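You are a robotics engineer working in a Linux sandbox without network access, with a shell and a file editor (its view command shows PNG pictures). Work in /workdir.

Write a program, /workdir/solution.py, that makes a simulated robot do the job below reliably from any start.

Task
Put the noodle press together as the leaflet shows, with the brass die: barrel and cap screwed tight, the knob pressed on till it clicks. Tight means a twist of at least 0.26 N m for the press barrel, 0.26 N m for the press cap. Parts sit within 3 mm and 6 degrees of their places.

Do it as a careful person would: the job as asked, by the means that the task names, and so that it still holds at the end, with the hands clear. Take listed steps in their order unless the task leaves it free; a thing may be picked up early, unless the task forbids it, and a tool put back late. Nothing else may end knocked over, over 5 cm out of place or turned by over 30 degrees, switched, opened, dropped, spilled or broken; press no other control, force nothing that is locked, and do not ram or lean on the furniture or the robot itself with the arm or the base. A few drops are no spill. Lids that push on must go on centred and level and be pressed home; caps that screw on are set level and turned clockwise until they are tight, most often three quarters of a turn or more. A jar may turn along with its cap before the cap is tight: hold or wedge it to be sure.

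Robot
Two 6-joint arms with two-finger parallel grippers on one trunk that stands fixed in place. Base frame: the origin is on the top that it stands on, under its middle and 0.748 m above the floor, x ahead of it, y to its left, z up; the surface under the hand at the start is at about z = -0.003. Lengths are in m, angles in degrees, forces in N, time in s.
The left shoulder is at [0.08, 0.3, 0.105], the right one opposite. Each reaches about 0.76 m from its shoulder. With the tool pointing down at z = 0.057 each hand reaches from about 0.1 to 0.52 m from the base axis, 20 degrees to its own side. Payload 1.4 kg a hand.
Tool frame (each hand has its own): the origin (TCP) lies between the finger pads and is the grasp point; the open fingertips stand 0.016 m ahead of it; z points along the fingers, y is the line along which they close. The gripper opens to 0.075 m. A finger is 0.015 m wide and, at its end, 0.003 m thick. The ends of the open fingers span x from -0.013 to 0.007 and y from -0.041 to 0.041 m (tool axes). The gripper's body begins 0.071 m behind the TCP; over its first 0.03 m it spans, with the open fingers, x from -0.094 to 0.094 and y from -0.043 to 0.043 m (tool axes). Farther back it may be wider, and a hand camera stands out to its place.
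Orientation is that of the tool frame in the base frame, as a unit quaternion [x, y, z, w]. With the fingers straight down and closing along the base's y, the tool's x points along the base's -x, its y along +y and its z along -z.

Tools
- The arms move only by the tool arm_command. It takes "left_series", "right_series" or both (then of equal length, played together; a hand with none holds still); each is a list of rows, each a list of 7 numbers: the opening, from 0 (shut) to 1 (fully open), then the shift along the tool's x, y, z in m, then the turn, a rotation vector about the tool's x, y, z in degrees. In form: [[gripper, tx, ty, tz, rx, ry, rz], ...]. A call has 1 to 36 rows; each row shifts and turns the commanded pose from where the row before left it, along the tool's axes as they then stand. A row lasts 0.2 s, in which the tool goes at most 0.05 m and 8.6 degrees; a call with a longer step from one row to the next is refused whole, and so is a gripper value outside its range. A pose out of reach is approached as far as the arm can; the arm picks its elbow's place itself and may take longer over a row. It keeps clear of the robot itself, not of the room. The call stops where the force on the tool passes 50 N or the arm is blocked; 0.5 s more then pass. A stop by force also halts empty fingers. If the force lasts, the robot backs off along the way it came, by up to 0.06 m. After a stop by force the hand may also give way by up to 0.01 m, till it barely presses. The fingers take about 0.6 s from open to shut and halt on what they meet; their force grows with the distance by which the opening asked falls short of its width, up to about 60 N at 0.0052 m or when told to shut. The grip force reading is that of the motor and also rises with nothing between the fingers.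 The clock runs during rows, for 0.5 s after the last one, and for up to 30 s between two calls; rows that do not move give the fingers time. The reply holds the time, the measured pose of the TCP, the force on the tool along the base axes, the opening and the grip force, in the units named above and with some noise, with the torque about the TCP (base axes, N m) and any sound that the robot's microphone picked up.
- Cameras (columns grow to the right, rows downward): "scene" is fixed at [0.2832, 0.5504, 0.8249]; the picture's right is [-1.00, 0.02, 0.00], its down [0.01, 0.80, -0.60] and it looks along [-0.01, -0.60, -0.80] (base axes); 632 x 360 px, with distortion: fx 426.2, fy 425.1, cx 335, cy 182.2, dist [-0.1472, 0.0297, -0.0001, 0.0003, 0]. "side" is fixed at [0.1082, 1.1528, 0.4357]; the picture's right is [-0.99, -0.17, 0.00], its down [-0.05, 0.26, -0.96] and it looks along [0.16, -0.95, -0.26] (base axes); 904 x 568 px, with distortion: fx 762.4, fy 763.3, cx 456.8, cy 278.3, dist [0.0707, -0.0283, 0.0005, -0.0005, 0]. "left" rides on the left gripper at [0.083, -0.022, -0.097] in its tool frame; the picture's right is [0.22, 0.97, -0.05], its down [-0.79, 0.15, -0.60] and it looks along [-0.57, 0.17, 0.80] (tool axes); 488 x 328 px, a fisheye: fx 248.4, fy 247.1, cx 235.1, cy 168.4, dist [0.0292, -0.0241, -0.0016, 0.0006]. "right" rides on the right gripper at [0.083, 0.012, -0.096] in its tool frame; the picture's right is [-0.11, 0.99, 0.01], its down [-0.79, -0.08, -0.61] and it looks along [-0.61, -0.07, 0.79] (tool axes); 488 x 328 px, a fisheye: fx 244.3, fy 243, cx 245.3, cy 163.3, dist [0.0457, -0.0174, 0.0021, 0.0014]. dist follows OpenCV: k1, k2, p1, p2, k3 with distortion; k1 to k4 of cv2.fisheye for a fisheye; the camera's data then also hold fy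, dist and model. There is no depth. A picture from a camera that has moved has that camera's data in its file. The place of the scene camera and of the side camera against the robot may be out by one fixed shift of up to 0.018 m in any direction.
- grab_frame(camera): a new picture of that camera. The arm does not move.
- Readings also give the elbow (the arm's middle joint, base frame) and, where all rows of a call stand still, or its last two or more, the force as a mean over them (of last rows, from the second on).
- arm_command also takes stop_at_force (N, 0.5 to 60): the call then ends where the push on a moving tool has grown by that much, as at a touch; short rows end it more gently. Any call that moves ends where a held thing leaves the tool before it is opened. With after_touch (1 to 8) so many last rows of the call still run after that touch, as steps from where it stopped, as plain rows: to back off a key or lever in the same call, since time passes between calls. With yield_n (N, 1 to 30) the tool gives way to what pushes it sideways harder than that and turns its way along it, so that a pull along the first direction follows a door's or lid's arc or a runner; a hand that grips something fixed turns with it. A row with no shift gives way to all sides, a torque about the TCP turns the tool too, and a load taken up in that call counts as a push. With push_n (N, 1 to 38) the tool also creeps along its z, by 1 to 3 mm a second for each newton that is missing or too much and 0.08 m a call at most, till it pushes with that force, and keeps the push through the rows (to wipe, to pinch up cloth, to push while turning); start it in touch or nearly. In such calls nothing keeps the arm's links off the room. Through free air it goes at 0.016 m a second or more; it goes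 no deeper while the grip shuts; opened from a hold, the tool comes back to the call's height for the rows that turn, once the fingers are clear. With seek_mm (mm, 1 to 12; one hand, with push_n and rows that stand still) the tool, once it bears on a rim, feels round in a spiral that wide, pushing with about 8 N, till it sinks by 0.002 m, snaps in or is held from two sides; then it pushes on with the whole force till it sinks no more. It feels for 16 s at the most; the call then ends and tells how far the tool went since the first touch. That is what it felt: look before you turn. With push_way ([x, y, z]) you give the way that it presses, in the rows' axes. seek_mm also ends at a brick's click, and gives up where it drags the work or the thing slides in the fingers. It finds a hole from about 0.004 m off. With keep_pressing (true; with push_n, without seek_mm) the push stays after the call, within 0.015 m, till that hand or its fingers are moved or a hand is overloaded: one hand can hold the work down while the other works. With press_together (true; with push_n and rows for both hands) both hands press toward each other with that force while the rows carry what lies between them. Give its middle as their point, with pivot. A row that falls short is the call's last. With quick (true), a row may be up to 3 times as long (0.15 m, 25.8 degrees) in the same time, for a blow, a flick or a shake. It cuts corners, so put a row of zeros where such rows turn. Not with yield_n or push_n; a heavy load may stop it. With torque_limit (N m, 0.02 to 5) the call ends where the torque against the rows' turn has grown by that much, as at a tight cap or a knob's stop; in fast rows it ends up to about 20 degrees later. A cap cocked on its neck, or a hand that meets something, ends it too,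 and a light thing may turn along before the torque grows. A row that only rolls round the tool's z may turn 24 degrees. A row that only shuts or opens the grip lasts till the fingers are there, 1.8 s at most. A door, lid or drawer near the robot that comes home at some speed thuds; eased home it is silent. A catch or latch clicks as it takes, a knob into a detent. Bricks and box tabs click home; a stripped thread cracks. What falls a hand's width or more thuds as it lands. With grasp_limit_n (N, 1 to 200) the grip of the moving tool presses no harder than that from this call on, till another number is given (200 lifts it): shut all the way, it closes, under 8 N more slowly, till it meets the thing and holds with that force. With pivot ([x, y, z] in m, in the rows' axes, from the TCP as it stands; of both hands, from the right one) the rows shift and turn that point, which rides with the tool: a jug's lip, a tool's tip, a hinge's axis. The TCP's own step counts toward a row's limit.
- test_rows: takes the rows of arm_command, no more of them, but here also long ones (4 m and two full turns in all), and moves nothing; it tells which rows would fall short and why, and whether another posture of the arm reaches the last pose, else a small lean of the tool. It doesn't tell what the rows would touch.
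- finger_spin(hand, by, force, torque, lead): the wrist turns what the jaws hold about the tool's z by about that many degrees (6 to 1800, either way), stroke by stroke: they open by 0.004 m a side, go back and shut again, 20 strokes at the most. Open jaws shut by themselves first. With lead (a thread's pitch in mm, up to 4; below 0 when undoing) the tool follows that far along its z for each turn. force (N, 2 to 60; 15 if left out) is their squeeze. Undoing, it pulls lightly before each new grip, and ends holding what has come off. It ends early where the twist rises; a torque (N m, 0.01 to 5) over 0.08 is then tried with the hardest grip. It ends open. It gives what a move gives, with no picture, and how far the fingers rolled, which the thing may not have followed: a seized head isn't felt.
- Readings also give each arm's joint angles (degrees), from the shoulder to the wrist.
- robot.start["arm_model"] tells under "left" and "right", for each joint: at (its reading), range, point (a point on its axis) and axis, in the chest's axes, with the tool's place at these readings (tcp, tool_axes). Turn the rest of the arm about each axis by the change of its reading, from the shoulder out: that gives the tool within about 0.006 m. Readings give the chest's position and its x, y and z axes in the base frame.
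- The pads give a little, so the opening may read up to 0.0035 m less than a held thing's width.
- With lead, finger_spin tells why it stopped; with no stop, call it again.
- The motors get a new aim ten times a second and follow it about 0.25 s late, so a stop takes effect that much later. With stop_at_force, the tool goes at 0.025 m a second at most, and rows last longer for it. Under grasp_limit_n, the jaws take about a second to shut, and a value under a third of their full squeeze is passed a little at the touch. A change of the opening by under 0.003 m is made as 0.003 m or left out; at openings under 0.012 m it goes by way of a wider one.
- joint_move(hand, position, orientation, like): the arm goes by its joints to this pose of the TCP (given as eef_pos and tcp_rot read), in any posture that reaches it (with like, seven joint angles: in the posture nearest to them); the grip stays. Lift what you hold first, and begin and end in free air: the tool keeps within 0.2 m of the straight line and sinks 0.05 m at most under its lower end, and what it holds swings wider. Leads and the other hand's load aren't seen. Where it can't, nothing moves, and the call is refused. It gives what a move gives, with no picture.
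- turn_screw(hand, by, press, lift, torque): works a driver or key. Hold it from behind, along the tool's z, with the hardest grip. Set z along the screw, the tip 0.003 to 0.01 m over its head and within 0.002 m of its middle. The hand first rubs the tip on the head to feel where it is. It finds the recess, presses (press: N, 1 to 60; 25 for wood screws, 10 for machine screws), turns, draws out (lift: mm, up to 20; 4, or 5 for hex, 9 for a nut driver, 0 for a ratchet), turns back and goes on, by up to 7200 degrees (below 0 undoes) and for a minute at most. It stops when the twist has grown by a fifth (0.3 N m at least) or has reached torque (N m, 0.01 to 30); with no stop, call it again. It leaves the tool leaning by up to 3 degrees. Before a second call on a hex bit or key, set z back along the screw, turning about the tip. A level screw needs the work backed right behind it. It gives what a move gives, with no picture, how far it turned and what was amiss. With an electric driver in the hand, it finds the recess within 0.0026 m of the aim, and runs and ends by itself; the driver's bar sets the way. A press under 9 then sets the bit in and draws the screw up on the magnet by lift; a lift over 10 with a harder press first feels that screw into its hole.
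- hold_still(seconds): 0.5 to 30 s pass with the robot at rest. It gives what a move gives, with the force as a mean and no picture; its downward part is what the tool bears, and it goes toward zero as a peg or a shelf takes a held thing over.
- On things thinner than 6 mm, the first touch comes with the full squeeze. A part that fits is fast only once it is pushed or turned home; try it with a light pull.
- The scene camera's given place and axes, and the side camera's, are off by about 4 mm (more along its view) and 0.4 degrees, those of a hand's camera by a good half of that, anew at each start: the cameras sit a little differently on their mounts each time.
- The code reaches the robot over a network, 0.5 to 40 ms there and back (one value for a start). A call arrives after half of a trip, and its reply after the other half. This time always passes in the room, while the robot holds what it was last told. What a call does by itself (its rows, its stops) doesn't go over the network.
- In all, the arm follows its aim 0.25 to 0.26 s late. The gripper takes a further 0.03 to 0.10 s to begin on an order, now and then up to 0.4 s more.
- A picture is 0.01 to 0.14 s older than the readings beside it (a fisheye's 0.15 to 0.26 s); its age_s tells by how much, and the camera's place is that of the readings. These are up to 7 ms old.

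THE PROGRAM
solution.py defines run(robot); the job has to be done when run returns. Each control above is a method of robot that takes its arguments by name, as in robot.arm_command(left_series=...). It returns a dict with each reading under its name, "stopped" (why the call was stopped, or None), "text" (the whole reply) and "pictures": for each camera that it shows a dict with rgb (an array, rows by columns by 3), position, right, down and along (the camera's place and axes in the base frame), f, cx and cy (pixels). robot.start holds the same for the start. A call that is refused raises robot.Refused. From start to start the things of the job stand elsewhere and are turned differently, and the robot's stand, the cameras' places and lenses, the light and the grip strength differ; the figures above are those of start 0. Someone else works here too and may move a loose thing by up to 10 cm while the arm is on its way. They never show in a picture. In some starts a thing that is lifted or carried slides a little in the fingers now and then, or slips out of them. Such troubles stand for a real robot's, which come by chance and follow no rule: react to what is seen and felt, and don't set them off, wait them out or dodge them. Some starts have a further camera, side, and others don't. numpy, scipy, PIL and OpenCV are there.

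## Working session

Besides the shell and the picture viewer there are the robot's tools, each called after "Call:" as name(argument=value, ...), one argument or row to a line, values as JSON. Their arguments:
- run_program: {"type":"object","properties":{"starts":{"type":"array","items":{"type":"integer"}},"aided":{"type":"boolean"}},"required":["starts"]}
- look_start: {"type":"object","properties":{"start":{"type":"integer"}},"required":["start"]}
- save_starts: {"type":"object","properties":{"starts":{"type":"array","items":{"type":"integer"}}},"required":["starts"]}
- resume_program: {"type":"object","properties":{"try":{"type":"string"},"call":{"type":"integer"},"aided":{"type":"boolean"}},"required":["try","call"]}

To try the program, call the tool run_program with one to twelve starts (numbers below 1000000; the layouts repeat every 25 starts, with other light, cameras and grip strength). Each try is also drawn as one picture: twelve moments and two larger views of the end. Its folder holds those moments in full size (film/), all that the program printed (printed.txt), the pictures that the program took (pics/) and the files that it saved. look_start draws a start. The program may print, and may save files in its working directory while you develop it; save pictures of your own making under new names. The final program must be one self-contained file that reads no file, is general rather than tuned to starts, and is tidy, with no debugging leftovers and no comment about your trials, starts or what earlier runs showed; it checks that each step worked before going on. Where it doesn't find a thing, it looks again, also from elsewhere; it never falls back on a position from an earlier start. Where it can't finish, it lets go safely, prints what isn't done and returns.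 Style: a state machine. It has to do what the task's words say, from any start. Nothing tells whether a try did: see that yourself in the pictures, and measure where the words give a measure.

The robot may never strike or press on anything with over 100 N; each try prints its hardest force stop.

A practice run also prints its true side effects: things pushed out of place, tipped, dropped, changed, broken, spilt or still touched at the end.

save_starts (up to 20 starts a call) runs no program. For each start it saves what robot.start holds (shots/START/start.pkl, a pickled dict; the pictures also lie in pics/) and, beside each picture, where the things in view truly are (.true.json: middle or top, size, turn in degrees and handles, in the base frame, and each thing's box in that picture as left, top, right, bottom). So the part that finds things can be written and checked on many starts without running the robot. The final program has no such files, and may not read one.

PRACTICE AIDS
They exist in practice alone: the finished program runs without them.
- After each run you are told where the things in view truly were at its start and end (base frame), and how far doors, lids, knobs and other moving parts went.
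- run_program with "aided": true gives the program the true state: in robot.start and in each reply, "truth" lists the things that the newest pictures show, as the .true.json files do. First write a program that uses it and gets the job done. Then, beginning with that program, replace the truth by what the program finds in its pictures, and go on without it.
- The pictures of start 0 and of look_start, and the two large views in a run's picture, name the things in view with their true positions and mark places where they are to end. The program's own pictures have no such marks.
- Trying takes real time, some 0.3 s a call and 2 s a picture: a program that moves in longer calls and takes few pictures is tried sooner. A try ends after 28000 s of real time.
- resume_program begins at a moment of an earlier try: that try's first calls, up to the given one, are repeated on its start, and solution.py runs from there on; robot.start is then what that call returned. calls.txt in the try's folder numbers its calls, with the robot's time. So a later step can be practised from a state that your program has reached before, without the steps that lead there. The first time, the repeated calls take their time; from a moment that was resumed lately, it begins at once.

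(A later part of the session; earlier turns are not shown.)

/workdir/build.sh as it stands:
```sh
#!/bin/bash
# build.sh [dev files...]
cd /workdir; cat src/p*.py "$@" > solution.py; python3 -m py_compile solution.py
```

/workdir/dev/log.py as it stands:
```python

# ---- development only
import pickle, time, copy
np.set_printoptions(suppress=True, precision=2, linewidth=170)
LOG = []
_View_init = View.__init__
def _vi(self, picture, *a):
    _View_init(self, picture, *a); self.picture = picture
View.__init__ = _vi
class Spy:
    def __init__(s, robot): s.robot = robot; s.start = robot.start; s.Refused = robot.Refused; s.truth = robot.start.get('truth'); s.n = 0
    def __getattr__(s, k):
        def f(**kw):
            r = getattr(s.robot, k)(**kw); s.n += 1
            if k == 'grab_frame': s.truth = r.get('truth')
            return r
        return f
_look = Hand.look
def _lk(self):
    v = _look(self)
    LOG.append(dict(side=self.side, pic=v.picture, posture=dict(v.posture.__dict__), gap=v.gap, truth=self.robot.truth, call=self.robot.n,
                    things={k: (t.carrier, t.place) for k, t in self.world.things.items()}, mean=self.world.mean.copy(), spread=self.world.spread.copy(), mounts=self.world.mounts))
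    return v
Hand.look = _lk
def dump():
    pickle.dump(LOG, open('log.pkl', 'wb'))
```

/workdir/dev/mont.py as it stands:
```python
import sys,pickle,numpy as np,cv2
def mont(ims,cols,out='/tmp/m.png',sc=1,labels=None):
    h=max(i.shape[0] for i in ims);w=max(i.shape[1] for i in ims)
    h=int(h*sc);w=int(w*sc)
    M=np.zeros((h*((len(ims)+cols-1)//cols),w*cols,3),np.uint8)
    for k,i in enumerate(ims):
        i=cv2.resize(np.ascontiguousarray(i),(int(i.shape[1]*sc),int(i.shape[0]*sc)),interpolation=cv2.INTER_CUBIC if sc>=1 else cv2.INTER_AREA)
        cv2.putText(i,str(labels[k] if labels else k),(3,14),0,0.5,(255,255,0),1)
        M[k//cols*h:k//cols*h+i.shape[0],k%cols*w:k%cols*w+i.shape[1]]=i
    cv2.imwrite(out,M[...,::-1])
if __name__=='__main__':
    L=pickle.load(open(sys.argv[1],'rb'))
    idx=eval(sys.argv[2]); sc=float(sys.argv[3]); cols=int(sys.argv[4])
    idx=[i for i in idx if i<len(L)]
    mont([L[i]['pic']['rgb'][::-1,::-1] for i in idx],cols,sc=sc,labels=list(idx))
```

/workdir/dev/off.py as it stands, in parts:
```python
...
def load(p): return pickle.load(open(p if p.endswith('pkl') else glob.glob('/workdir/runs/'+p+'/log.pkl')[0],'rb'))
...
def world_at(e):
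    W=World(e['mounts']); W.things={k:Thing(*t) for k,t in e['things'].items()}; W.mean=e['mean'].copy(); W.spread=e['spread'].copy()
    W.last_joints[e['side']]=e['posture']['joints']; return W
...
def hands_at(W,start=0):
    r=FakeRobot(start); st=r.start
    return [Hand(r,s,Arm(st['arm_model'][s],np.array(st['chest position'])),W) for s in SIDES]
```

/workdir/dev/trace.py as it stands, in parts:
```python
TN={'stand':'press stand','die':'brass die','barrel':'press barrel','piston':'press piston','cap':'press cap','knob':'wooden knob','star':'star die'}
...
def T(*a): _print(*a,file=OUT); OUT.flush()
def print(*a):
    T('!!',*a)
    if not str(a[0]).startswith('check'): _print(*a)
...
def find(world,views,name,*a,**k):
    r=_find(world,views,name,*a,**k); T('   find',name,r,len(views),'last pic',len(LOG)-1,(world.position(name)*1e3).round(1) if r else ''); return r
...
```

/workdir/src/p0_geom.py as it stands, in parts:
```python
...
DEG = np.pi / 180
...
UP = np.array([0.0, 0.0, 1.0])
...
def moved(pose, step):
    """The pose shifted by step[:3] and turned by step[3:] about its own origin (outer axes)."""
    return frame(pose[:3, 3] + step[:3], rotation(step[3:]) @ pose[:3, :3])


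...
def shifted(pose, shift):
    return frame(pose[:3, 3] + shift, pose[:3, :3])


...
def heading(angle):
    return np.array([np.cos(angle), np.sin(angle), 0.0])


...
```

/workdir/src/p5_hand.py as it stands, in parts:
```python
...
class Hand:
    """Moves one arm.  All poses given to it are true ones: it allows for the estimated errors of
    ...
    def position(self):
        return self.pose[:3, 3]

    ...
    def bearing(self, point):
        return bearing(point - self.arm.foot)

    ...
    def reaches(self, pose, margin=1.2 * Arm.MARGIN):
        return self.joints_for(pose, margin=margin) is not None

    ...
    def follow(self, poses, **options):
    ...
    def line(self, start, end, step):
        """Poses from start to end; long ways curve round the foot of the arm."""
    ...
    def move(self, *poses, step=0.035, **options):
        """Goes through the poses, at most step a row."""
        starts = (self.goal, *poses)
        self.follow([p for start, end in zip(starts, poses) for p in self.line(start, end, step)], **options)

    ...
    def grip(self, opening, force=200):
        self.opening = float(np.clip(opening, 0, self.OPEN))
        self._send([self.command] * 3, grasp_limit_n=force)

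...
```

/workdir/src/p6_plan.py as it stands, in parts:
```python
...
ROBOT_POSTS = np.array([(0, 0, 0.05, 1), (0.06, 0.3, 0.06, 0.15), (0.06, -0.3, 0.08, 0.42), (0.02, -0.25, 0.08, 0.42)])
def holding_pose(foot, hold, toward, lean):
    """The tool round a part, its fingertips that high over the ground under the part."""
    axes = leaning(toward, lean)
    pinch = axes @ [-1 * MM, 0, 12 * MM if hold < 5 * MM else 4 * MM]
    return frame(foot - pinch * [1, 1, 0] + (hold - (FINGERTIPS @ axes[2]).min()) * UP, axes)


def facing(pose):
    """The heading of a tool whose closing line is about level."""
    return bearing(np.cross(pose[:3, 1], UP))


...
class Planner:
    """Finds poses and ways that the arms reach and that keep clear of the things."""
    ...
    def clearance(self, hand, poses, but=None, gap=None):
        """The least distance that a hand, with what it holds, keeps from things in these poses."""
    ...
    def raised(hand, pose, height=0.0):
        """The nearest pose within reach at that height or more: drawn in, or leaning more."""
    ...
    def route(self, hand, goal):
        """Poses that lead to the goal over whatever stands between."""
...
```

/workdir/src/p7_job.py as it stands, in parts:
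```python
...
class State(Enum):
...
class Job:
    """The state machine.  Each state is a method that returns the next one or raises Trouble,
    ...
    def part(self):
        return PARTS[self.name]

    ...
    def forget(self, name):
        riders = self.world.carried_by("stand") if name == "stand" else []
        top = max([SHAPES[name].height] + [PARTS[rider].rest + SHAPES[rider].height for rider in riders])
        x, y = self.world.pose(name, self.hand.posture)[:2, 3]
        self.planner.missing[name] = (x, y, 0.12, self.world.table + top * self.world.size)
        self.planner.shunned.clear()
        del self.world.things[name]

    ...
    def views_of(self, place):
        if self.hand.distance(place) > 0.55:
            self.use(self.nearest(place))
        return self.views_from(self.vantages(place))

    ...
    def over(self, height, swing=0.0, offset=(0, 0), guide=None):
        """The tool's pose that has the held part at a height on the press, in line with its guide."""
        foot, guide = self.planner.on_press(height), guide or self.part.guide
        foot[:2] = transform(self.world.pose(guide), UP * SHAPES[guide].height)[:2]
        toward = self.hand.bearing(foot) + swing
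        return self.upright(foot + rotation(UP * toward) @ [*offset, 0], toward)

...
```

View /tmp/m.png

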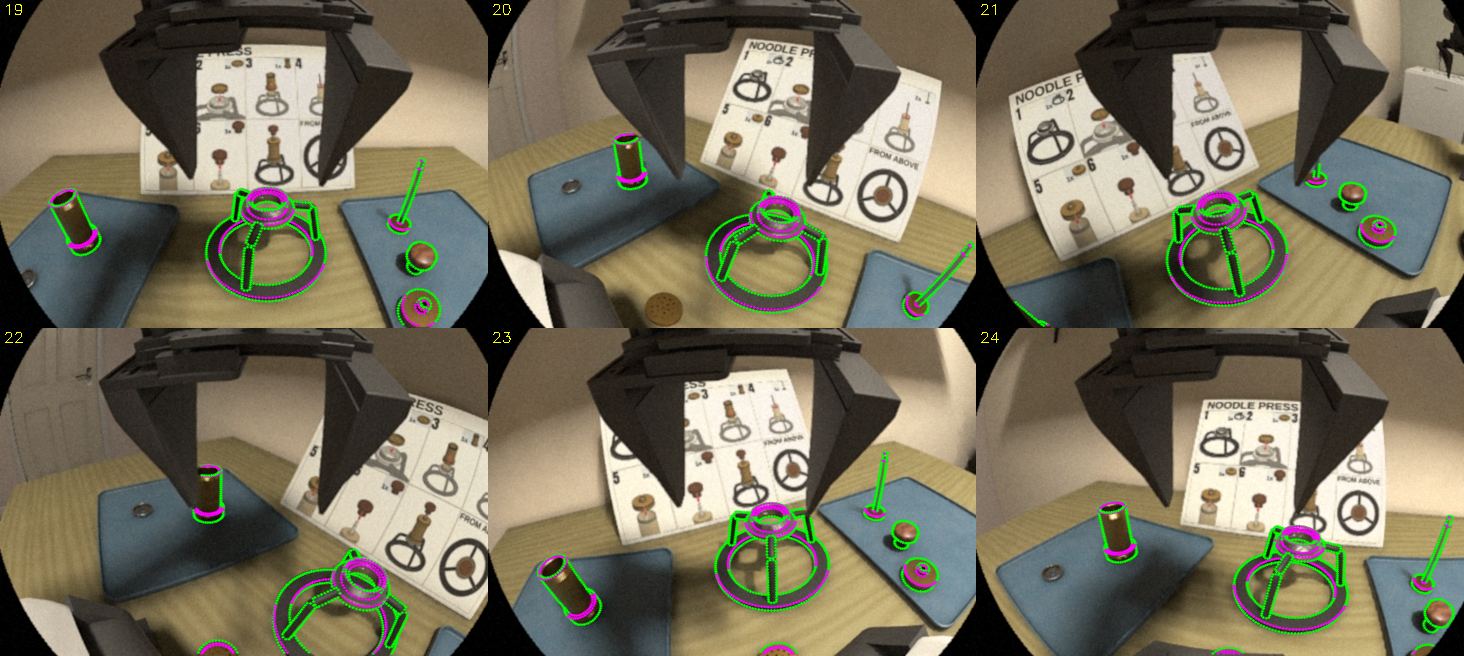

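View /workdir/runs/026_start206/film.png

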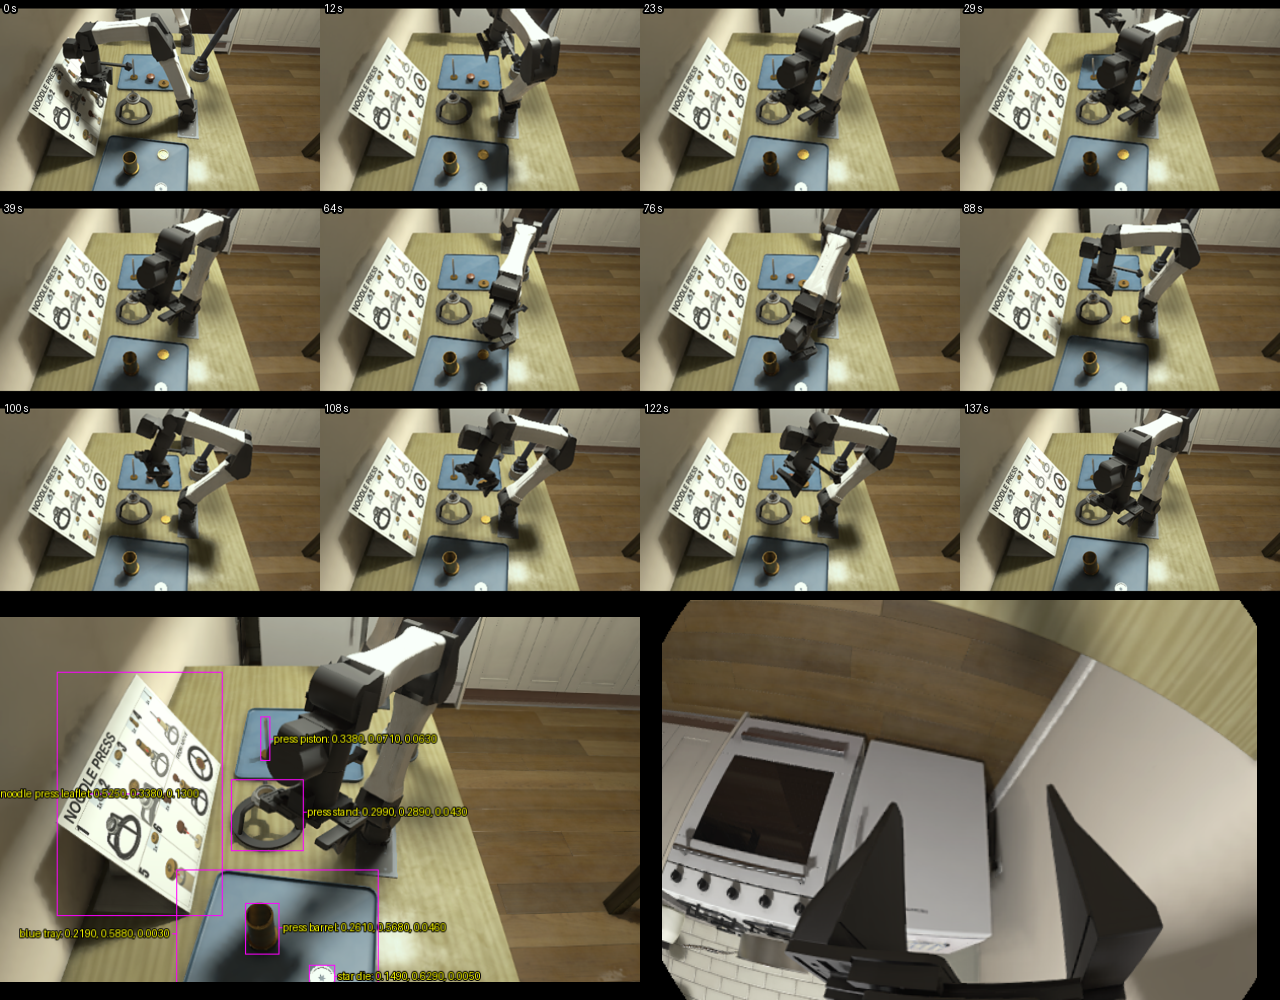

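```bash
cd /workdir && for f in runs/*/trace.txt; do python3 - $f <<'E'
import sys,re
L=open(sys.argv[1]).read().splitlines()
for i,l in enumerate(L):
    m=re.match(r'!! (\w+): the (\w+) has slipped',l)
    if m:
        n=m[2]
        at=[x for x in L[max(0,i-3):i] if 'STOP' in x]
        before=[x for x in L[:i] if re.match(r'   pic\d+ '+n,x)]
        after=[x for x in L[i:] if re.match(r'   pic\d+ '+n,x)]
        g=lambda x: x[x.find('(['):] 
        print(sys.argv[1][5:-10],m[1],n,(at[-1][at[-1].find('row'):][:7]+at[-1][at[-1].rfind(' at '):]) if at else '', 'from',g(before[-1]),'to',g(after[0]) if after else None)
E
done; awk '/^== TAKE \[.piston/,/^== SET_DOWN/' runs/026_start205/trace.txt | head -24 | cut -c1-200
```

```text
015_start6 TAKE die row 5 ( at [0.16 0.49 0.05] from ([0.152, 0.498], [0.001, 0.008], -75.0, 0)  to ([0.155, 0.5], [0.001, 0.008], -77.0, 0) 
015_start6 CARRY cap row 6 ( at [0.17 0.11 0.14] from ([0.18, 0.105], [0.022, 0.041], -90.0, 0)  to ([0.184, 0.098], [0.001, 0.02], -82.0, 0) 
016_start15 CARRY cap  from ([0.178, -0.001], [0.013, 0.033], -7.0, 1)  to ([0.206, 0.0], [-0.005, 0.014], 6.0, 0) 
016_start16 CARRY cap row 6 ( at [ 0.2  -0.2   0.16] from ([0.21, -0.202], [0.019, 0.041], -37.0, 1)  to ([0.213, -0.207], [0.004, 0.025], -39.0, 0) 
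016_start8 CARRY piston row 4 ( at [ 0.33 -0.05  0.2 ] from ([0.326, -0.033], [-0.003, 0.127], -80.0, 1)  to ([0.328, -0.036], [-0.004, 0.126], -75.0, 0) 
016_start9 CARRY die row 6 ( at [0.38 0.47 0.13] from ([0.389, 0.48], [0.022, 0.031], -19.0, 0)  to ([0.393, 0.486], [0.001, 0.009], -18.0, 0) 
017_start16 TAKE die row 5 ( at [0.3  0.34 0.05] from ([0.311, 0.341], [0.004, 0.012], 103.0, 0)  to ([0.318, 0.342], [0.004, 0.012], 104.0, 0) 
017_start8 CARRY die row 7 ( at [0.34 0.52 0.16] from ([0.331, 0.53], [0.016, 0.024], -123.0, 0)  to ([0.342, 0.534], [-0.004, 0.004], -120.0, 0) 
020_start17 TAKE cap row 5 ( at [ 0.26 -0.21  0.05] from ([0.278, -0.201], [-0.005, 0.016], -4.0, 0)  to ([0.277, -0.199], [-0.005, 0.016], -5.0, 0) 
020_start17 CARRY cap row 6 ( at [ 0.26 -0.2   0.14] from ([0.277, -0.2], [0.019, 0.041], -5.0, 0)  to ([0.275, -0.198], [-0.005, 0.016], -6.0, 0) 
020_start20 CARRY piston row 4 ( at [ 0.34 -0.05  0.2 ] from ([0.349, -0.044], [0.001, 0.13], -163.0, 0)  to ([0.347, -0.042], [0.001, 0.129], -166.0, 0) 
023_start1 CARRY cap row 4 ( at [0.26 0.08 0.11] from ([0.266, 0.074], [0.021, 0.042], 155.0, 0)  to ([0.268, 0.072], [-0.001, 0.02], 155.0, 0) 
026_start206 CARRY die row 23  at [0.22 0.29 0.13] from ([0.153, 0.5], [0.022, 0.03], -75.0, 0)  to ([0.155, 0.326], [-0.003, 0.004], -136.0, 180) 
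026_start207 TAKE die row 5 ( at [0.27 0.36 0.05] from ([0.267, 0.37], [-0.001, 0.007], -95.0, 0)  to ([0.271, 0.371], [-0.001, 0.007], -96.0, 0) 
026_start220 CARRY barrel row 7 ( at [0.61 0.38 0.19] from ([0.607, 0.385], [0.027, 0.12], 161.0, 0)  to ([0.622, 0.388], [0.001, 0.094], 165.0, 0) 
== TAKE ['piston'] left call 390 t 493.7 left hold 84 swing 0 lean 36 cost 4.5 r 0.57
   gomiss 3.5 1.5
   pic47 piston 0.96/1.0/129 0.95/1.0/129 [ 0.6 -0.3 -0.5 -0.  -0.  -0. ] at [ 360.9 -184.3    2.4] ([0.36, -0.181], [0.001, 0.126], -137.0, 0) 
   pic47 knob 0.88/1.0/50 0.88/1.0/50 [-0.1  0.2 -0.1 -0.   0.  -0. ] at [ 303.4 -299.9    2.5] ([0.303, -0.297], [0.001, 0.038], 46.0, 0) 
   pic48 piston 0.95/1.0/130 0.95/1.0/131 [-0.   0.1 -0.2 -0.   0.   0. ] at [ 360.9 -184.1    1.8] ([0.36, -0.181], [0.001, 0.126], -137.0, 0) 
   pic48 knob 0.87/1.0/49 0.87/1.0/49 [ 0.1 -0.1  0.  -0.   0.  -0. ] at [ 303.5 -299.8    2.4] ([0.303, -0.297], [0.001, 0.038], 46.0, 0) 
   settle [-0.2 -2.1  2.5 -0.6  0.1 -1.3] [ 4.3 -4.8  3.9 -0.8 -0.7 -0.7]
   pic49 piston 0.93/0.9/121 0.93/0.9/122 [-0.3  0.5 -0.3 -0.1 -0.  -0.1] at [ 360.6 -183.6    1.7] ([0.36, -0.181], [0.001, 0.126], -137.0, 0) 
   pic49 knob 0.84/1.0/54 0.84/1.0/55 [ 0.1 -0.2  0.  -0.   0.  -0. ] at [ 303.6 -299.4    2. ] ([0.303, -0.297], [0.001, 0.038], 46.0, 0) 
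   lower False [ -52.7 -280.     3.6   -0.1    0.1] miss [-0.2  0.3 -0.2  0.   0.1 -0. ] [ 2.7 -5.6  1.2]
   gap 8.8 size 0.971
   pic50 piston 0.94/0.8/133 0.94/0.8/134 [-0.4  1.  -0.4  0.4  0.1 -0. ] at [ 362.  -185.2   30.2] ([0.36, -0.182], [0.029, 0.154], -137.0, 0) 
== CARRY ['piston'] left call 412 t 516.0 
   gomiss 2.2 0.8
   pic51 piston 0.90/0.8/111 0.90/0.8/113 [-0.   0.1 -0.   0.  -0.   0. ] at [322.7 140.5 193.4] ([0.324, 0.142], [0.19, 0.316], -110.0, 1) 
   pic51 stand 0.81/0.3/106 0.81/0.3/107 [-0.4 -0.7  0.   0.  -0.   0. ] at [411.6  87.7  -1.7] ([0.411, 0.091], [-0.003, 0.091], 86.0, 0) 
   pic52 piston 0.66/0.8/78 0.85/0.8/107 [-0.7  0.2 -2.2  0.1  0.4  0. ] at [352.8 165.2 192.2] ([0.353, 0.167], [0.19, 0.315], -132.0, 0) 
   pic52 stand 0.78/0.2/99 0.78/0.2/99 [-0.  -0.1 -0.1  0.  -0.   0. ] at [411.6  87.5  -1.8] ([0.411, 0.091], [-0.003, 0.091], 86.0, 0) 
   pic53 piston 0.73/0.8/73 0.88/0.7/108 [-0.5  0.4 -2.8  0.2 -0.8  0.1] at [313.6 101.2 188.9] ([0.313, 0.103], [0.186, 0.312], -92.0, 0) 
   pic53 stand 0.82/0.3/106 0.82/0.3/106 [ 0.1  0.6  0.4 -0.   0.   0. ] at [411.7  88.1  -1.5] ([0.411, 0.091], [-0.003, 0.091], 86.0, 0) 
== INSERT ['piston'] left call 418 t 529.8 
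   settle [ 2.  -1.   1.2 -0.2 -0.8 -0.1] [ 6.3 -5.2  5.1 -1.  -1.5 -0.7]
   pic54 piston 0.63/0.7/76 0.84/0.7/111 [ 0.1 -0.2 -5.3  0.3  0.5  0.1] at [412.2  87.3 173.5] ([0.413, 0.088], [0.172, 0.298], -113.0, 1) 
!! INSERT: the piston has slid in the fingers
```

```bash
cd /workdir && grep -h HEARD runs/02[36]_*/trace.txt | sed 's/\[ *-\?[0-9].*//' | sed 's/[0-9.]\+/N/g' | sort | uniq -c; cd dev && cat > t13.py <<'E'
from off import *
L=load('026_start206'); e=L[-1]; W=world_at(e)
hands=hands_at(W,6); h=hands[0]; P=Planner(W)
def table(foot,hold,gap,but):
    for swing in range(-120,121,15):
        row=''
        for lean in range(-64,69,4):
            pose=holding_pose(foot,hold,h.bearing(foot)+swing*DEG,lean*DEG)
            r=h.reaches(pose,4*DEG) and h.reaches(shifted(pose,.03*UP)); c=P.clearance(h,[pose],but,gap)>0
            row+='#' if r and c else 'r' if r else '.'
        print('%5d'%swing,row[:16],row[16],row[17:])
print('die 206'); table(W.position('die'),.0015,.054,'die')
W.things={}
for r in (.2,.33,.45):
    print('r',r); table(h.arm.foot+[r,0,W.table+.004],.012,.054,None)
E
python3 t13.py > /tmp/o.txt; pr -4 -t -w 180 /tmp/o.txt
```

```text
     18    HEARD snap 
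die 206					     r 0.2					  r 0.33				       r 0.45
 -120 rrrrrrrrrrrrrrrr r rr...............    -120 rrr############# # #................	   -120 rrr############# # #................    -120 rrr############# # .................
 -105 rrrrrrrrrrrrrrrr r rrrr.............    -105 rrr############# # ######...........	   -105 rrr############# # #######..........    -105 rrr############# # ###..............
  -90 rrrrrrrrrrrrrrrr r rrrrrr...........     -90 rrr############# # #########........	    -90 .rr############# # ############.....   	 -90 .......######### # #########........
  -75 rrrrrrrrrrrrrrrr r rrrrrrrr.........     -75 ..r############# # ############r....	    -75 ......########## # ############rrrrr   	 -75 ...............# # ############rrrrr
  -60 rrrrrrrrrrrrrrrr r rrrrrrrrrr.......     -60 .....########### # ############rrrr.	    -60 .........####### # ############rrrrr   	 -60 ................ # ############rrrrr
  -45 .rrrrrrrrrrrrrrr r rrrrrrrrrrr......     -45 .......######### # ############rrrrr	    -45 ...........##### # ############rrrrr   	 -45 ................ . ############rrrrr
  -30 ..rrrrrrrrrrrrrr r rrrrrrrrrr.......     -30 ........######## # ############rrrr.	    -30 ............#### # ############rrrrr   	 -30 ................ . ############rrrrr
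  -15 ...rrrrrrrrrrrrr r rrrrrrrrrrr......     -15 .........####### # #######rrrrrr....	    -15 .............### # ############rrrrr   	 -15 ................ . ############rrrrr
    0 ...rrrrrrrrrrrrr r rrrrrrrrr........   	 0 .........####### # ######rrrrrrr....	      0 .............### # ############rrrrr   	   0 ................ . ############rrrrr
   15 ...rrrrrrrrrrrrr r rrrrrrrrrrr......   	15 .........####### # ############r....	     15 .............### # ############rrrrr   	  15 ................ . ############rrrrr
   30 ..rrrrr####rrrrr r rrrrrrrrrrr......   	30 ........######## # ############rrrr.	     30 ............#### # ############rrrrr   	  30 ................ . ############rrrrr
   45 .rrrr#########rr r rrrrrrrrrr.......   	45 .......######### # ############rrrrr	     45 ...........##### # ############rrrrr   	  45 ................ . ############rrrrr
   60 rrrrr########### r rrrrrrrrr........   	60 .....########### # ############rrr..	     60 ..........###### # ############rrrrr   	  60 ................ # ############rrrrr
   75 rrrrr#####rrrrrr r rrrrrrrr.........   	75 ..r############# # ############.....	     75 ......########## # ############rrrr.   	  75 ...............# # ############rrrrr
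   90 rrrrrrrrrrrrrrrr r rrrrrr...........   	90 rrr############# # ########.........	     90 .rr############# # ###########......   	  90 ........######## # ########.........
  105 rrrrrrrrrrrrrrrr r rrrr.............     105 rrr############# # #####............	    105 rrr############# # #####............   	 105 rrr############# # ###..............
  120 rrrrrrrrrrrrrrrr r rr...............     120 rrr############# # .................	    120 rrr############. . .................   	 120 rrr##########... . .................
```

```bash
cd /workdir && cat > dev/drop0.py <<'E'
RNG=None
def _carry(s):
    global RNG
    if RNG is None: RNG=np.random.default_rng(int(abs(s.world.position('stand')[0])*1e6))
    above = s.over(s.part.mouth + 0.022); goal=s.planner.raised(s.hand,shifted(above, -0.07 * heading(facing(above))))
    rt=s.planner.route(s.hand,goal); path=s.hand.line(rt[0],rt[1],0.02); p=path[int(RNG.uniform(0.05,0.7)*len(path))]
    s.hand.move(rt[0],p,step=.02)
    if RNG.random()<.5:
        q=s.planner.raised(s.hand,moved(p,np.r_[0,0,0,-p[:3,1]*RNG.uniform(25,50)*DEG])); s.hand.move(q); T('   tilted')
    s.hand.grip(Hand.OPEN); s.hand.follow([s.hand.goal]*8)
    name=s.name; s.forget(name); near=np.r_[s.planner.missing[name][:2],0]; n=len(LOG)
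    s.views_of(near); 
    t=[t for e in LOG[n:] for t in e['truth'] if t['name']==TN[name]]
    T('DROP',name,n,len(LOG),s.hand.side,p[:3,3].round(3).tolist(),t[-1:] )
    s.planner.missing.clear(); s.todo.pop(0)
    if t: 
        global ROBOT_POSTS
        EXTRA.append((*t[-1]['centre'][:2],.05,t[-1]['foot_top_z'][1]))
    return State.CHOOSE
EXTRA=[]
_po=Planner._posts
Planner._posts=lambda s,*a: np.vstack([_po(s,*a),*EXTRA])
Job.carry=_carry
E
./build.sh dev/log.py dev/trace.py dev/drop0.py
```

```text
(no output)
```

Call:
run_program(
  starts=[0,2,3,6,9,10,13,15,18,20],
  aided=true,
)

```text
start 0: the program crashed; ended at 237 s after 171 calls; force stops 0; side effects: press piston is still touched; press die was dropped, not set down; picture: runs/027_start0/film.png
truly, at the start (base frame, m): press stand middle [0.387, 0.027, 0.044], turned -3.0 degrees; brass die middle [0.268, 0.261, 0.005], turned -5.0 degrees; press piston middle [0.384, -0.203, 0.064], turned 63.0 degrees; press barrel middle [0.404, 0.291, 0.046], turned -70.0 degrees; press cap middle [0.218, -0.188, 0.011], turned 75.0 degrees; wooden knob middle [0.287, -0.322, 0.02], turned 139.0 degrees; blue tray middle [0.361, 0.317, 0.003], turned -95.0 degrees; blue tray middle [0.327, -0.284, 0.003], turned -92.0 degrees; star die middle [0.294, 0.363, 0.005], turned 175.0 degrees; noodle press leaflet middle [0.64, 0.081, 0.13], turned -96.0 degrees
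truly, at the end (base frame, m): press stand middle [0.387, 0.027, 0.044], turned -3.0 degrees; brass die middle [0.307, 0.197, 0.005], turned -27.0 degrees; press piston middle [0.384, -0.203, 0.085], turned 63.0 degrees; press barrel middle [0.525, 0.197, 0.029], turned -137.0 degrees; press cap middle [0.218, -0.188, 0.011], turned 75.0 degrees; wooden knob middle [0.287, -0.322, 0.02], turned 139.0 degrees; blue tray middle [0.327, -0.284, 0.003], turned -92.0 degrees; star die middle [0.294, 0.363, 0.005], turned 175.0 degrees; blue tray middle [0.36, 0.317, 0.003], turned -95.0 degrees; noodle press leaflet middle [0.649, 0.079, 0.13], turned -97.0 degrees
CARRY: left hand out of reach, approached as far as the arm can: row 1 (row 1: the arm can't take that pose from this posture; short by 0.0 m and 3.0 degrees)
set down barrel
SET_DOWN: something holds up the left hand
set down barrel
PLAN: the barrel is not where it was
Traceback (most recent call last):
  File "solution.py", line 1864, in run
    try: j.run()
         ~~~~~^^
  File "solution.py", line 1330, in run
    state = getattr(self, state.name.lower())()
  File "solution.py", line 1870, in _carry
    above = s.over(s.part.mouth + 0.022); goal=s.planner.raised(s.hand,shifted(above, -0.07 * heading(facing(above))))
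  File "solution.py", line 1444, in over
    foot[:2] = transform(self.world.pose(guide), UP * SHAPES[guide].height)[:2]
                         ~~~~~~~~~~~~~~~^^^^^^^
  File "solution.py", line 451, in pose
    return self._carrier_pose(name, posture) @ self.place(name)
           ~~~~~~~~~~~~~~~~~~^^^^^^^^^^^^^^^
  File "solution.py", line 444, in _carrier_pose
    carrier = self.things[name].carrier
              ~~~~~~~~~~~^^^^^^
KeyError: 'barrel'

start 2: the program crashed; ended at 175 s after 127 calls; force stops 0; side effects: press piston is still touched; press barrel was dropped, not set down; picture: runs/027_start2/film.png
truly, at the start (base frame, m): press stand middle [0.354, -0.299, 0.046], turned 145.0 degrees; brass die middle [0.211, 0.011, 0.007], turned -149.0 degrees; press piston middle [0.326, -0.514, 0.066], turned -89.0 degrees; press barrel middle [0.336, 0.014, 0.048], turned 92.0 degrees; press cap middle [0.194, -0.445, 0.013], turned 54.0 degrees; wooden knob middle [0.209, -0.624, 0.021], turned 153.0 degrees; blue tray middle [0.254, -0.543, 0.005], turned -98.0 degrees; star die middle [0.247, 0.126, 0.007], turned 165.0 degrees; blue tray middle [0.305, 0.069, 0.005], turned -105.0 degrees; noodle press leaflet middle [0.561, -0.333, 0.132], turned -99.0 degrees
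truly, at the end (base frame, m): press stand middle [0.354, -0.299, 0.046], turned 145.0 degrees; brass die middle [0.323, -0.162, 0.003], turned 174.0 degrees; press piston middle [0.326, -0.514, 0.086], turned -89.0 degrees; press barrel middle [0.369, -0.025, 0.048], turned 85.0 degrees; press cap middle [0.194, -0.445, 0.013], turned 54.0 degrees; wooden knob middle [0.209, -0.624, 0.021], turned 153.0 degrees; blue tray middle [0.254, -0.543, 0.005], turned -98.0 degrees; noodle press leaflet middle [0.561, -0.333, 0.132], turned -99.0 degrees; star die middle [0.247, 0.126, 0.007], turned 165.0 degrees
Traceback (most recent call last):
  File "solution.py", line 1864, in run
    try: j.run()
         ~~~~~^^
  File "solution.py", line 1330, in run
    state = getattr(self, state.name.lower())()
  File "solution.py", line 1870, in _carry
    above = s.over(s.part.mouth + 0.022); goal=s.planner.raised(s.hand,shifted(above, -0.07 * heading(facing(above))))
  File "solution.py", line 1444, in over
    foot[:2] = transform(self.world.pose(guide), UP * SHAPES[guide].height)[:2]
                         ~~~~~~~~~~~~~~~^^^^^^^
  File "solution.py", line 451, in pose
    return self._carrier_pose(name, posture) @ self.place(name)
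           ~~~~~~~~~~~~~~~~~~^^^^^^^^^^^^^^^
  File "solution.py", line 444, in _carrier_pose
    carrier = self.things[name].carrier
              ~~~~~~~~~~~^^^^^^
KeyError: 'barrel'

start 3: the program ran to its end; ended at 464 s after 310 calls; force stops 0; side effects: press barrel was dropped, not set down; press die was dropped, not set down; picture: runs/027_start3/film.png
truly, at the start (base frame, m): press stand middle [0.364, 0.054, 0.048], turned -44.0 degrees; brass die middle [0.253, 0.327, 0.006], turned 132.0 degrees; press piston middle [0.371, -0.205, 0.069], turned 10.0 degrees; press barrel middle [0.387, 0.372, 0.05], turned -115.0 degrees; press cap middle [0.208, -0.157, 0.013], turned 145.0 degrees; wooden knob middle [0.232, -0.274, 0.022], turned -125.0 degrees; blue tray middle [0.307, -0.249, 0.004], turned -89.0 degrees; blue tray middle [0.34, 0.405, 0.004], turned -101.0 degrees; star die middle [0.279, 0.458, 0.006], turned 169.0 degrees; noodle press leaflet middle [0.638, 0.023, 0.131], turned -92.0 degrees
truly, at the end (base frame, m): press stand middle [0.364, 0.054, 0.048], turned -44.0 degrees; brass die middle [0.332, 0.216, 0.002], turned 89.0 degrees; press piston middle [0.371, -0.205, 0.069], turned 10.0 degrees; press barrel middle [0.484, 0.119, 0.025], turned -110.0 degrees; press cap middle [0.208, -0.157, 0.013], turned 145.0 degrees; wooden knob middle [0.232, -0.274, 0.022], turned -125.0 degrees; star die middle [0.279, 0.458, 0.006], turned 169.0 degrees; blue tray middle [0.307, -0.249, 0.004], turned -89.0 degrees; blue tray middle [0.34, 0.405, 0.004], turned -101.0 degrees
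CARRY: left hand out of reach, approached as far as the arm can: row 1 (row 1: the arm can't take that pose from this posture; short by 0.0 m and 3.0 degrees)
set down barrel
PLAN: the barrel is not where it was
SEARCH: the barrel is nowhere to be seen
SEARCH: the barrel is nowhere to be seen
Not done: barrel, piston, cap, knob.

start 6: the program crashed; ended at 172 s after 124 calls; force stops 0; side effects: press piston is still touched; picture: runs/027_start6/film.png
truly, at the start (base frame, m): press stand middle [0.299, 0.289, 0.043], turned -167.0 degrees; brass die middle [0.152, 0.498, 0.005], turned -75.0 degrees; press piston middle [0.338, 0.071, 0.063], turned -161.0 degrees; press barrel middle [0.261, 0.568, 0.046], turned -35.0 degrees; press cap middle [0.181, 0.106, 0.011], turned -89.0 degrees; wooden knob middle [0.25, 0.082, 0.019], turned 154.0 degrees; noodle press leaflet middle [0.525, 0.338, 0.13], turned -84.0 degrees; blue tray middle [0.26, 0.005, 0.003], turned -85.0 degrees; blue tray middle [0.219, 0.588, 0.003], turned -91.0 degrees; star die middle [0.149, 0.629, 0.005], turned 179.0 degrees
truly, at the end (base frame, m): press stand middle [0.299, 0.289, 0.043], turned -167.0 degrees; brass die middle [0.212, 0.39, 0.001], turned -133.0 degrees; press piston middle [0.336, 0.073, 0.083], turned -161.0 degrees; press barrel middle [0.225, 0.417, 0.029], turned -30.0 degrees; press cap middle [0.181, 0.106, 0.011], turned -89.0 degrees; wooden knob middle [0.25, 0.082, 0.019], turned 154.0 degrees; blue tray middle [0.26, 0.005, 0.003], turned -85.0 degrees; noodle press leaflet middle [0.525, 0.338, 0.13], turned -84.0 degrees
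Traceback (most recent call last):
  File "solution.py", line 1864, in run
    try: j.run()
         ~~~~~^^
  File "solution.py", line 1330, in run
    state = getattr(self, state.name.lower())()
  File "solution.py", line 1870, in _carry
    above = s.over(s.part.mouth + 0.022); goal=s.planner.raised(s.hand,shifted(above, -0.07 * heading(facing(above))))
  File "solution.py", line 1444, in over
    foot[:2] = transform(self.world.pose(guide), UP * SHAPES[guide].height)[:2]
                         ~~~~~~~~~~~~~~~^^^^^^^
  File "solution.py", line 451, in pose
    return self._carrier_pose(name, posture) @ self.place(name)
           ~~~~~~~~~~~~~~~~~~^^^^^^^^^^^^^^^
  File "solution.py", line 444, in _carrier_pose
    carrier = self.things[name].carrier
              ~~~~~~~~~~~^^^^^^
KeyError: 'barrel'

start 9: the program crashed; ended at 178 s after 126 calls; force stops 0; side effects: press piston is still touched; picture: runs/027_start9/film.png
truly, at the start (base frame, m): press stand middle [0.434, 0.226, 0.047], turned -30.0 degrees; brass die middle [0.387, 0.48, 0.005], turned -19.0 degrees; press piston middle [0.401, 0.061, 0.067], turned 101.0 degrees; press barrel middle [0.484, 0.499, 0.049], turned -103.0 degrees; press cap middle [0.274, 0.059, 0.012], turned 19.0 degrees; wooden knob middle [0.337, -0.055, 0.02], turned -137.0 degrees; star die middle [0.379, 0.593, 0.005], turned 166.0 degrees; blue tray middle [0.438, 0.537, 0.003], turned -104.0 degrees; blue tray middle [0.323, -0.018, 0.003], turned -96.0 degrees
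truly, at the end (base frame, m): press stand middle [0.434, 0.225, 0.047], turned -30.0 degrees; brass die middle [0.489, 0.346, 0.001], turned -26.0 degrees; press piston middle [0.4, 0.061, 0.085], turned 101.0 degrees; press barrel middle [0.358, 0.58, 0.029], turned -87.0 degrees; press cap middle [0.274, 0.059, 0.012], turned 19.0 degrees; wooden knob middle [0.337, -0.055, 0.02], turned -137.0 degrees; blue tray middle [0.323, -0.018, 0.003], turned -96.0 degrees; noodle press leaflet middle [0.7, 0.264, 0.13], turned -106.0 degrees
Traceback (most recent call last):
  File "solution.py", line 1864, in run
    try: j.run()
         ~~~~~^^
  File "solution.py", line 1330, in run
    state = getattr(self, state.name.lower())()
  File "solution.py", line 1870, in _carry
    above = s.over(s.part.mouth + 0.022); goal=s.planner.raised(s.hand,shifted(above, -0.07 * heading(facing(above))))
  File "solution.py", line 1444, in over
    foot[:2] = transform(self.world.pose(guide), UP * SHAPES[guide].height)[:2]
                         ~~~~~~~~~~~~~~~^^^^^^^
  File "solution.py", line 451, in pose
    return self._carrier_pose(name, posture) @ self.place(name)
           ~~~~~~~~~~~~~~~~~~^^^^^^^^^^^^^^^
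  File "solution.py", line 444, in _carrier_pose
    carrier = self.things[name].carrier
              ~~~~~~~~~~~^^^^^^
KeyError: 'barrel'

start 10: the program crashed; ended at 171 s after 126 calls; force stops 0; side effects: press piston is still touched; press die was dropped, not set down; picture: runs/027_start10/film.png
truly, at the start (base frame, m): press stand middle [0.425, 0.195, 0.043], turned -14.0 degrees; brass die middle [0.356, 0.474, 0.003], turned -2.0 degrees; press piston middle [0.361, -0.061, 0.063], turned -135.0 degrees; press barrel middle [0.497, 0.469, 0.045], turned 146.0 degrees; press cap middle [0.222, -0.046, 0.009], turned 107.0 degrees; wooden knob middle [0.218, 0.043, 0.018], turned 130.0 degrees; star die middle [0.384, 0.572, 0.003], turned 164.0 degrees; blue tray middle [0.44, 0.514, 0.001], turned -106.0 degrees; blue tray middle [0.296, -0.1, 0.001], turned -109.0 degrees
truly, at the end (base frame, m): press stand middle [0.425, 0.195, 0.043], turned -14.0 degrees; brass die middle [0.38, 0.443, 0.003], turned -8.0 degrees; press piston middle [0.361, -0.061, 0.08], turned -135.0 degrees; press barrel middle [0.624, 0.323, 0.047], turned 30.0 degrees; press cap middle [0.222, -0.046, 0.009], turned 107.0 degrees; wooden knob middle [0.218, 0.043, 0.018], turned 130.0 degrees; blue tray middle [0.296, -0.1, 0.001], turned -109.0 degrees; noodle press leaflet middle [0.699, 0.224, 0.128], turned -107.0 degrees
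Traceback (most recent call last):
  File "solution.py", line 1864, in run
    try: j.run()
         ~~~~~^^
  File "solution.py", line 1330, in run
    state = getattr(self, state.name.lower())()
  File "solution.py", line 1870, in _carry
    above = s.over(s.part.mouth + 0.022); goal=s.planner.raised(s.hand,shifted(above, -0.07 * heading(facing(above))))
  File "solution.py", line 1444, in over
    foot[:2] = transform(self.world.pose(guide), UP * SHAPES[guide].height)[:2]
                         ~~~~~~~~~~~~~~~^^^^^^^
  File "solution.py", line 451, in pose
    return self._carrier_pose(name, posture) @ self.place(name)
           ~~~~~~~~~~~~~~~~~~^^^^^^^^^^^^^^^
  File "solution.py", line 444, in _carrier_pose
    carrier = self.things[name].carrier
              ~~~~~~~~~~~^^^^^^
KeyError: 'barrel'

start 13: the program crashed; ended at 187 s after 127 calls; force stops 0; side effects: press piston is still touched; press barrel was dropped, not set down; picture: runs/027_start13/film.png
truly, at the start (base frame, m): press stand middle [0.359, 0.097, 0.047], turned 109.0 degrees; brass die middle [0.212, 0.323, 0.007], turned 33.0 degrees; press piston middle [0.387, -0.175, 0.067], turned 94.0 degrees; press barrel middle [0.362, 0.345, 0.049], turned -81.0 degrees; press cap middle [0.338, -0.107, 0.013], turned 118.0 degrees; wooden knob middle [0.222, -0.182, 0.022], turned -87.0 degrees; blue tray middle [0.322, -0.217, 0.005], turned -93.0 degrees; blue tray middle [0.289, 0.386, 0.005], turned -93.0 degrees; star die middle [0.221, 0.429, 0.007], turned 177.0 degrees; noodle press leaflet middle [0.606, 0.099, 0.131], turned -87.0 degrees
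truly, at the end (base frame, m): press stand middle [0.359, 0.097, 0.047], turned 109.0 degrees; brass die middle [0.304, 0.254, 0.011], turned 65.0 degrees; press piston middle [0.384, -0.176, 0.087], turned 94.0 degrees; press barrel middle [0.368, 0.308, 0.049], turned -87.0 degrees; press cap middle [0.338, -0.107, 0.013], turned 118.0 degrees; wooden knob middle [0.222, -0.182, 0.022], turned -87.0 degrees; blue tray middle [0.322, -0.217, 0.005], turned -93.0 degrees; star die middle [0.221, 0.429, 0.007], turned 177.0 degrees; blue tray middle [0.289, 0.386, 0.005], turned -93.0 degrees; noodle press leaflet middle [0.606, 0.099, 0.131], turned -87.0 degrees
Traceback (most recent call last):
  File "solution.py", line 1864, in run
    try: j.run()
         ~~~~~^^
  File "solution.py", line 1330, in run
    state = getattr(self, state.name.lower())()
  File "solution.py", line 1870, in _carry
    above = s.over(s.part.mouth + 0.022); goal=s.planner.raised(s.hand,shifted(above, -0.07 * heading(facing(above))))
  File "solution.py", line 1444, in over
    foot[:2] = transform(self.world.pose(guide), UP * SHAPES[guide].height)[:2]
                         ~~~~~~~~~~~~~~~^^^^^^^
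  File "solution.py", line 451, in pose
    return self._carrier_pose(name, posture) @ self.place(name)
           ~~~~~~~~~~~~~~~~~~^^^^^^^^^^^^^^^
  File "solution.py", line 444, in _carrier_pose
    carrier = self.things[name].carrier
              ~~~~~~~~~~~^^^^^^
KeyError: 'barrel'

start 15: the program crashed; ended at 175 s after 126 calls; force stops 0; side effects: press piston is still touched; picture: runs/027_start15/film.png
truly, at the start (base frame, m): press stand middle [0.304, 0.377, 0.037], turned -81.0 degrees; brass die middle [0.117, 0.608, -0.002], turned -108.0 degrees; press piston middle [0.342, 0.15, 0.057], turned -42.0 degrees; press barrel middle [0.253, 0.663, 0.039], turned -7.0 degrees; press cap middle [0.177, -0.008, 0.005], turned -7.0 degrees; wooden knob middle [0.182, 0.095, 0.013], turned 128.0 degrees; noodle press leaflet middle [0.554, 0.435, 0.123], turned -80.0 degrees; blue tray middle [0.292, 0.049, -0.003], turned -62.0 degrees
truly, at the end (base frame, m): press stand middle [0.304, 0.375, 0.037], turned -79.0 degrees; brass die middle [0.231, 0.616, -0.002], turned -130.0 degrees; press piston middle [0.344, 0.149, 0.079], turned -42.0 degrees; press barrel middle [0.344, 0.569, 0.023], turned 17.0 degrees; press cap middle [0.177, -0.008, 0.005], turned -7.0 degrees; wooden knob middle [0.182, 0.095, 0.013], turned 128.0 degrees; blue tray middle [0.292, 0.049, -0.003], turned -62.0 degrees; noodle press leaflet middle [0.554, 0.435, 0.123], turned -80.0 degrees
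Traceback (most recent call last):
  File "solution.py", line 1864, in run
    try: j.run()
         ~~~~~^^
  File "solution.py", line 1330, in run
    state = getattr(self, state.name.lower())()
  File "solution.py", line 1870, in _carry
    above = s.over(s.part.mouth + 0.022); goal=s.planner.raised(s.hand,shifted(above, -0.07 * heading(facing(above))))
  File "solution.py", line 1444, in over
    foot[:2] = transform(self.world.pose(guide), UP * SHAPES[guide].height)[:2]
                         ~~~~~~~~~~~~~~~^^^^^^^
  File "solution.py", line 451, in pose
    return self._carrier_pose(name, posture) @ self.place(name)
           ~~~~~~~~~~~~~~~~~~^^^^^^^^^^^^^^^
  File "solution.py", line 444, in _carrier_pose
    carrier = self.things[name].carrier
              ~~~~~~~~~~~^^^^^^
KeyError: 'barrel'

start 18: the program crashed; ended at 179 s after 125 calls; force stops 0; side effects: press piston is still touched; press die was dropped, not set down; picture: runs/027_start18/film.png
truly, at the start (base frame, m): press stand middle [0.358, 0.189, 0.039], turned -77.0 degrees; brass die middle [0.226, 0.41, -0.002], turned 109.0 degrees; press piston middle [0.431, -0.077, 0.059], turned -123.0 degrees; press barrel middle [0.332, 0.432, 0.041], turned 102.0 degrees; press cap middle [0.316, -0.139, 0.004], turned 83.0 degrees; wooden knob middle [0.271, -0.193, 0.013], turned 147.0 degrees; star die middle [0.211, 0.506, -0.002], turned -178.0 degrees; blue tray middle [0.283, 0.468, -0.004], turned -88.0 degrees; blue tray middle [0.356, -0.137, -0.004], turned -86.0 degrees
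truly, at the end (base frame, m): press stand middle [0.358, 0.189, 0.039], turned -77.0 degrees; brass die middle [0.332, 0.369, -0.002], turned 166.0 degrees; press piston middle [0.431, -0.077, 0.08], turned -123.0 degrees; press barrel middle [0.389, 0.539, 0.021], turned 62.0 degrees; press cap middle [0.316, -0.139, 0.004], turned 83.0 degrees; wooden knob middle [0.271, -0.193, 0.013], turned 147.0 degrees; blue tray middle [0.356, -0.137, -0.004], turned -86.0 degrees; noodle press leaflet middle [0.617, 0.161, 0.123], turned -86.0 degrees
Traceback (most recent call last):
  File "solution.py", line 1864, in run
    try: j.run()
         ~~~~~^^
  File "solution.py", line 1330, in run
    state = getattr(self, state.name.lower())()
  File "solution.py", line 1870, in _carry
    above = s.over(s.part.mouth + 0.022); goal=s.planner.raised(s.hand,shifted(above, -0.07 * heading(facing(above))))
  File "solution.py", line 1444, in over
    foot[:2] = transform(self.world.pose(guide), UP * SHAPES[guide].height)[:2]
                         ~~~~~~~~~~~~~~~^^^^^^^
  File "solution.py", line 451, in pose
    return self._carrier_pose(name, posture) @ self.place(name)
           ~~~~~~~~~~~~~~~~~~^^^^^^^^^^^^^^^
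  File "solution.py", line 444, in _carrier_pose
    carrier = self.things[name].carrier
              ~~~~~~~~~~~^^^^^^
KeyError: 'barrel'

start 20: the program crashed; ended at 180 s after 125 calls; force stops 0; side effects: press piston is still touched; press barrel was dropped, not set down; picture: runs/027_start20/film.png
truly, at the start (base frame, m): press stand middle [0.428, 0.12, 0.045], turned -121.0 degrees; brass die middle [0.505, 0.45, 0.005], turned -125.0 degrees; press piston middle [0.35, -0.042, 0.065], turned -160.0 degrees; press barrel middle [0.606, 0.385, 0.047], turned 160.0 degrees; press cap middle [0.221, -0.048, 0.011], turned 108.0 degrees; wooden knob middle [0.149, 0.01, 0.02], turned -75.0 degrees; blue tray middle [0.24, -0.061, 0.003], turned -126.0 degrees; blue tray middle [0.579, 0.476, 0.003], turned -125.0 degrees; star die middle [0.544, 0.549, 0.005], turned 145.0 degrees; noodle press leaflet middle [0.648, 0.04, 0.13], turned -124.0 degrees
truly, at the end (base frame, m): press stand middle [0.428, 0.12, 0.045], turned -121.0 degrees; brass die middle [0.516, 0.22, 0.001], turned -164.0 degrees; press piston middle [0.349, -0.043, 0.084], turned -160.0 degrees; press barrel middle [0.489, 0.269, 0.043], turned 148.0 degrees; press cap middle [0.221, -0.048, 0.011], turned 108.0 degrees; wooden knob middle [0.149, 0.01, 0.02], turned -75.0 degrees; blue tray middle [0.24, -0.061, 0.003], turned -126.0 degrees; noodle press leaflet middle [0.648, 0.04, 0.13], turned -124.0 degrees
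Traceback (most recent call last):
  File "solution.py", line 1864, in run
    try: j.run()
         ~~~~~^^
  File "solution.py", line 1330, in run
    state = getattr(self, state.name.lower())()
  File "solution.py", line 1870, in _carry
    above = s.over(s.part.mouth + 0.022); goal=s.planner.raised(s.hand,shifted(above, -0.07 * heading(facing(above))))
  File "solution.py", line 1444, in over
    foot[:2] = transform(self.world.pose(guide), UP * SHAPES[guide].height)[:2]
                         ~~~~~~~~~~~~~~~^^^^^^^
  File "solution.py", line 451, in pose
    return self._carrier_pose(name, posture) @ self.place(name)
           ~~~~~~~~~~~~~~~~~~^^^^^^^^^^^^^^^
  File "solution.py", line 444, in _carrier_pose
    carrier = self.things[name].carrier
              ~~~~~~~~~~~^^^^^^
KeyError: 'barrel'
```

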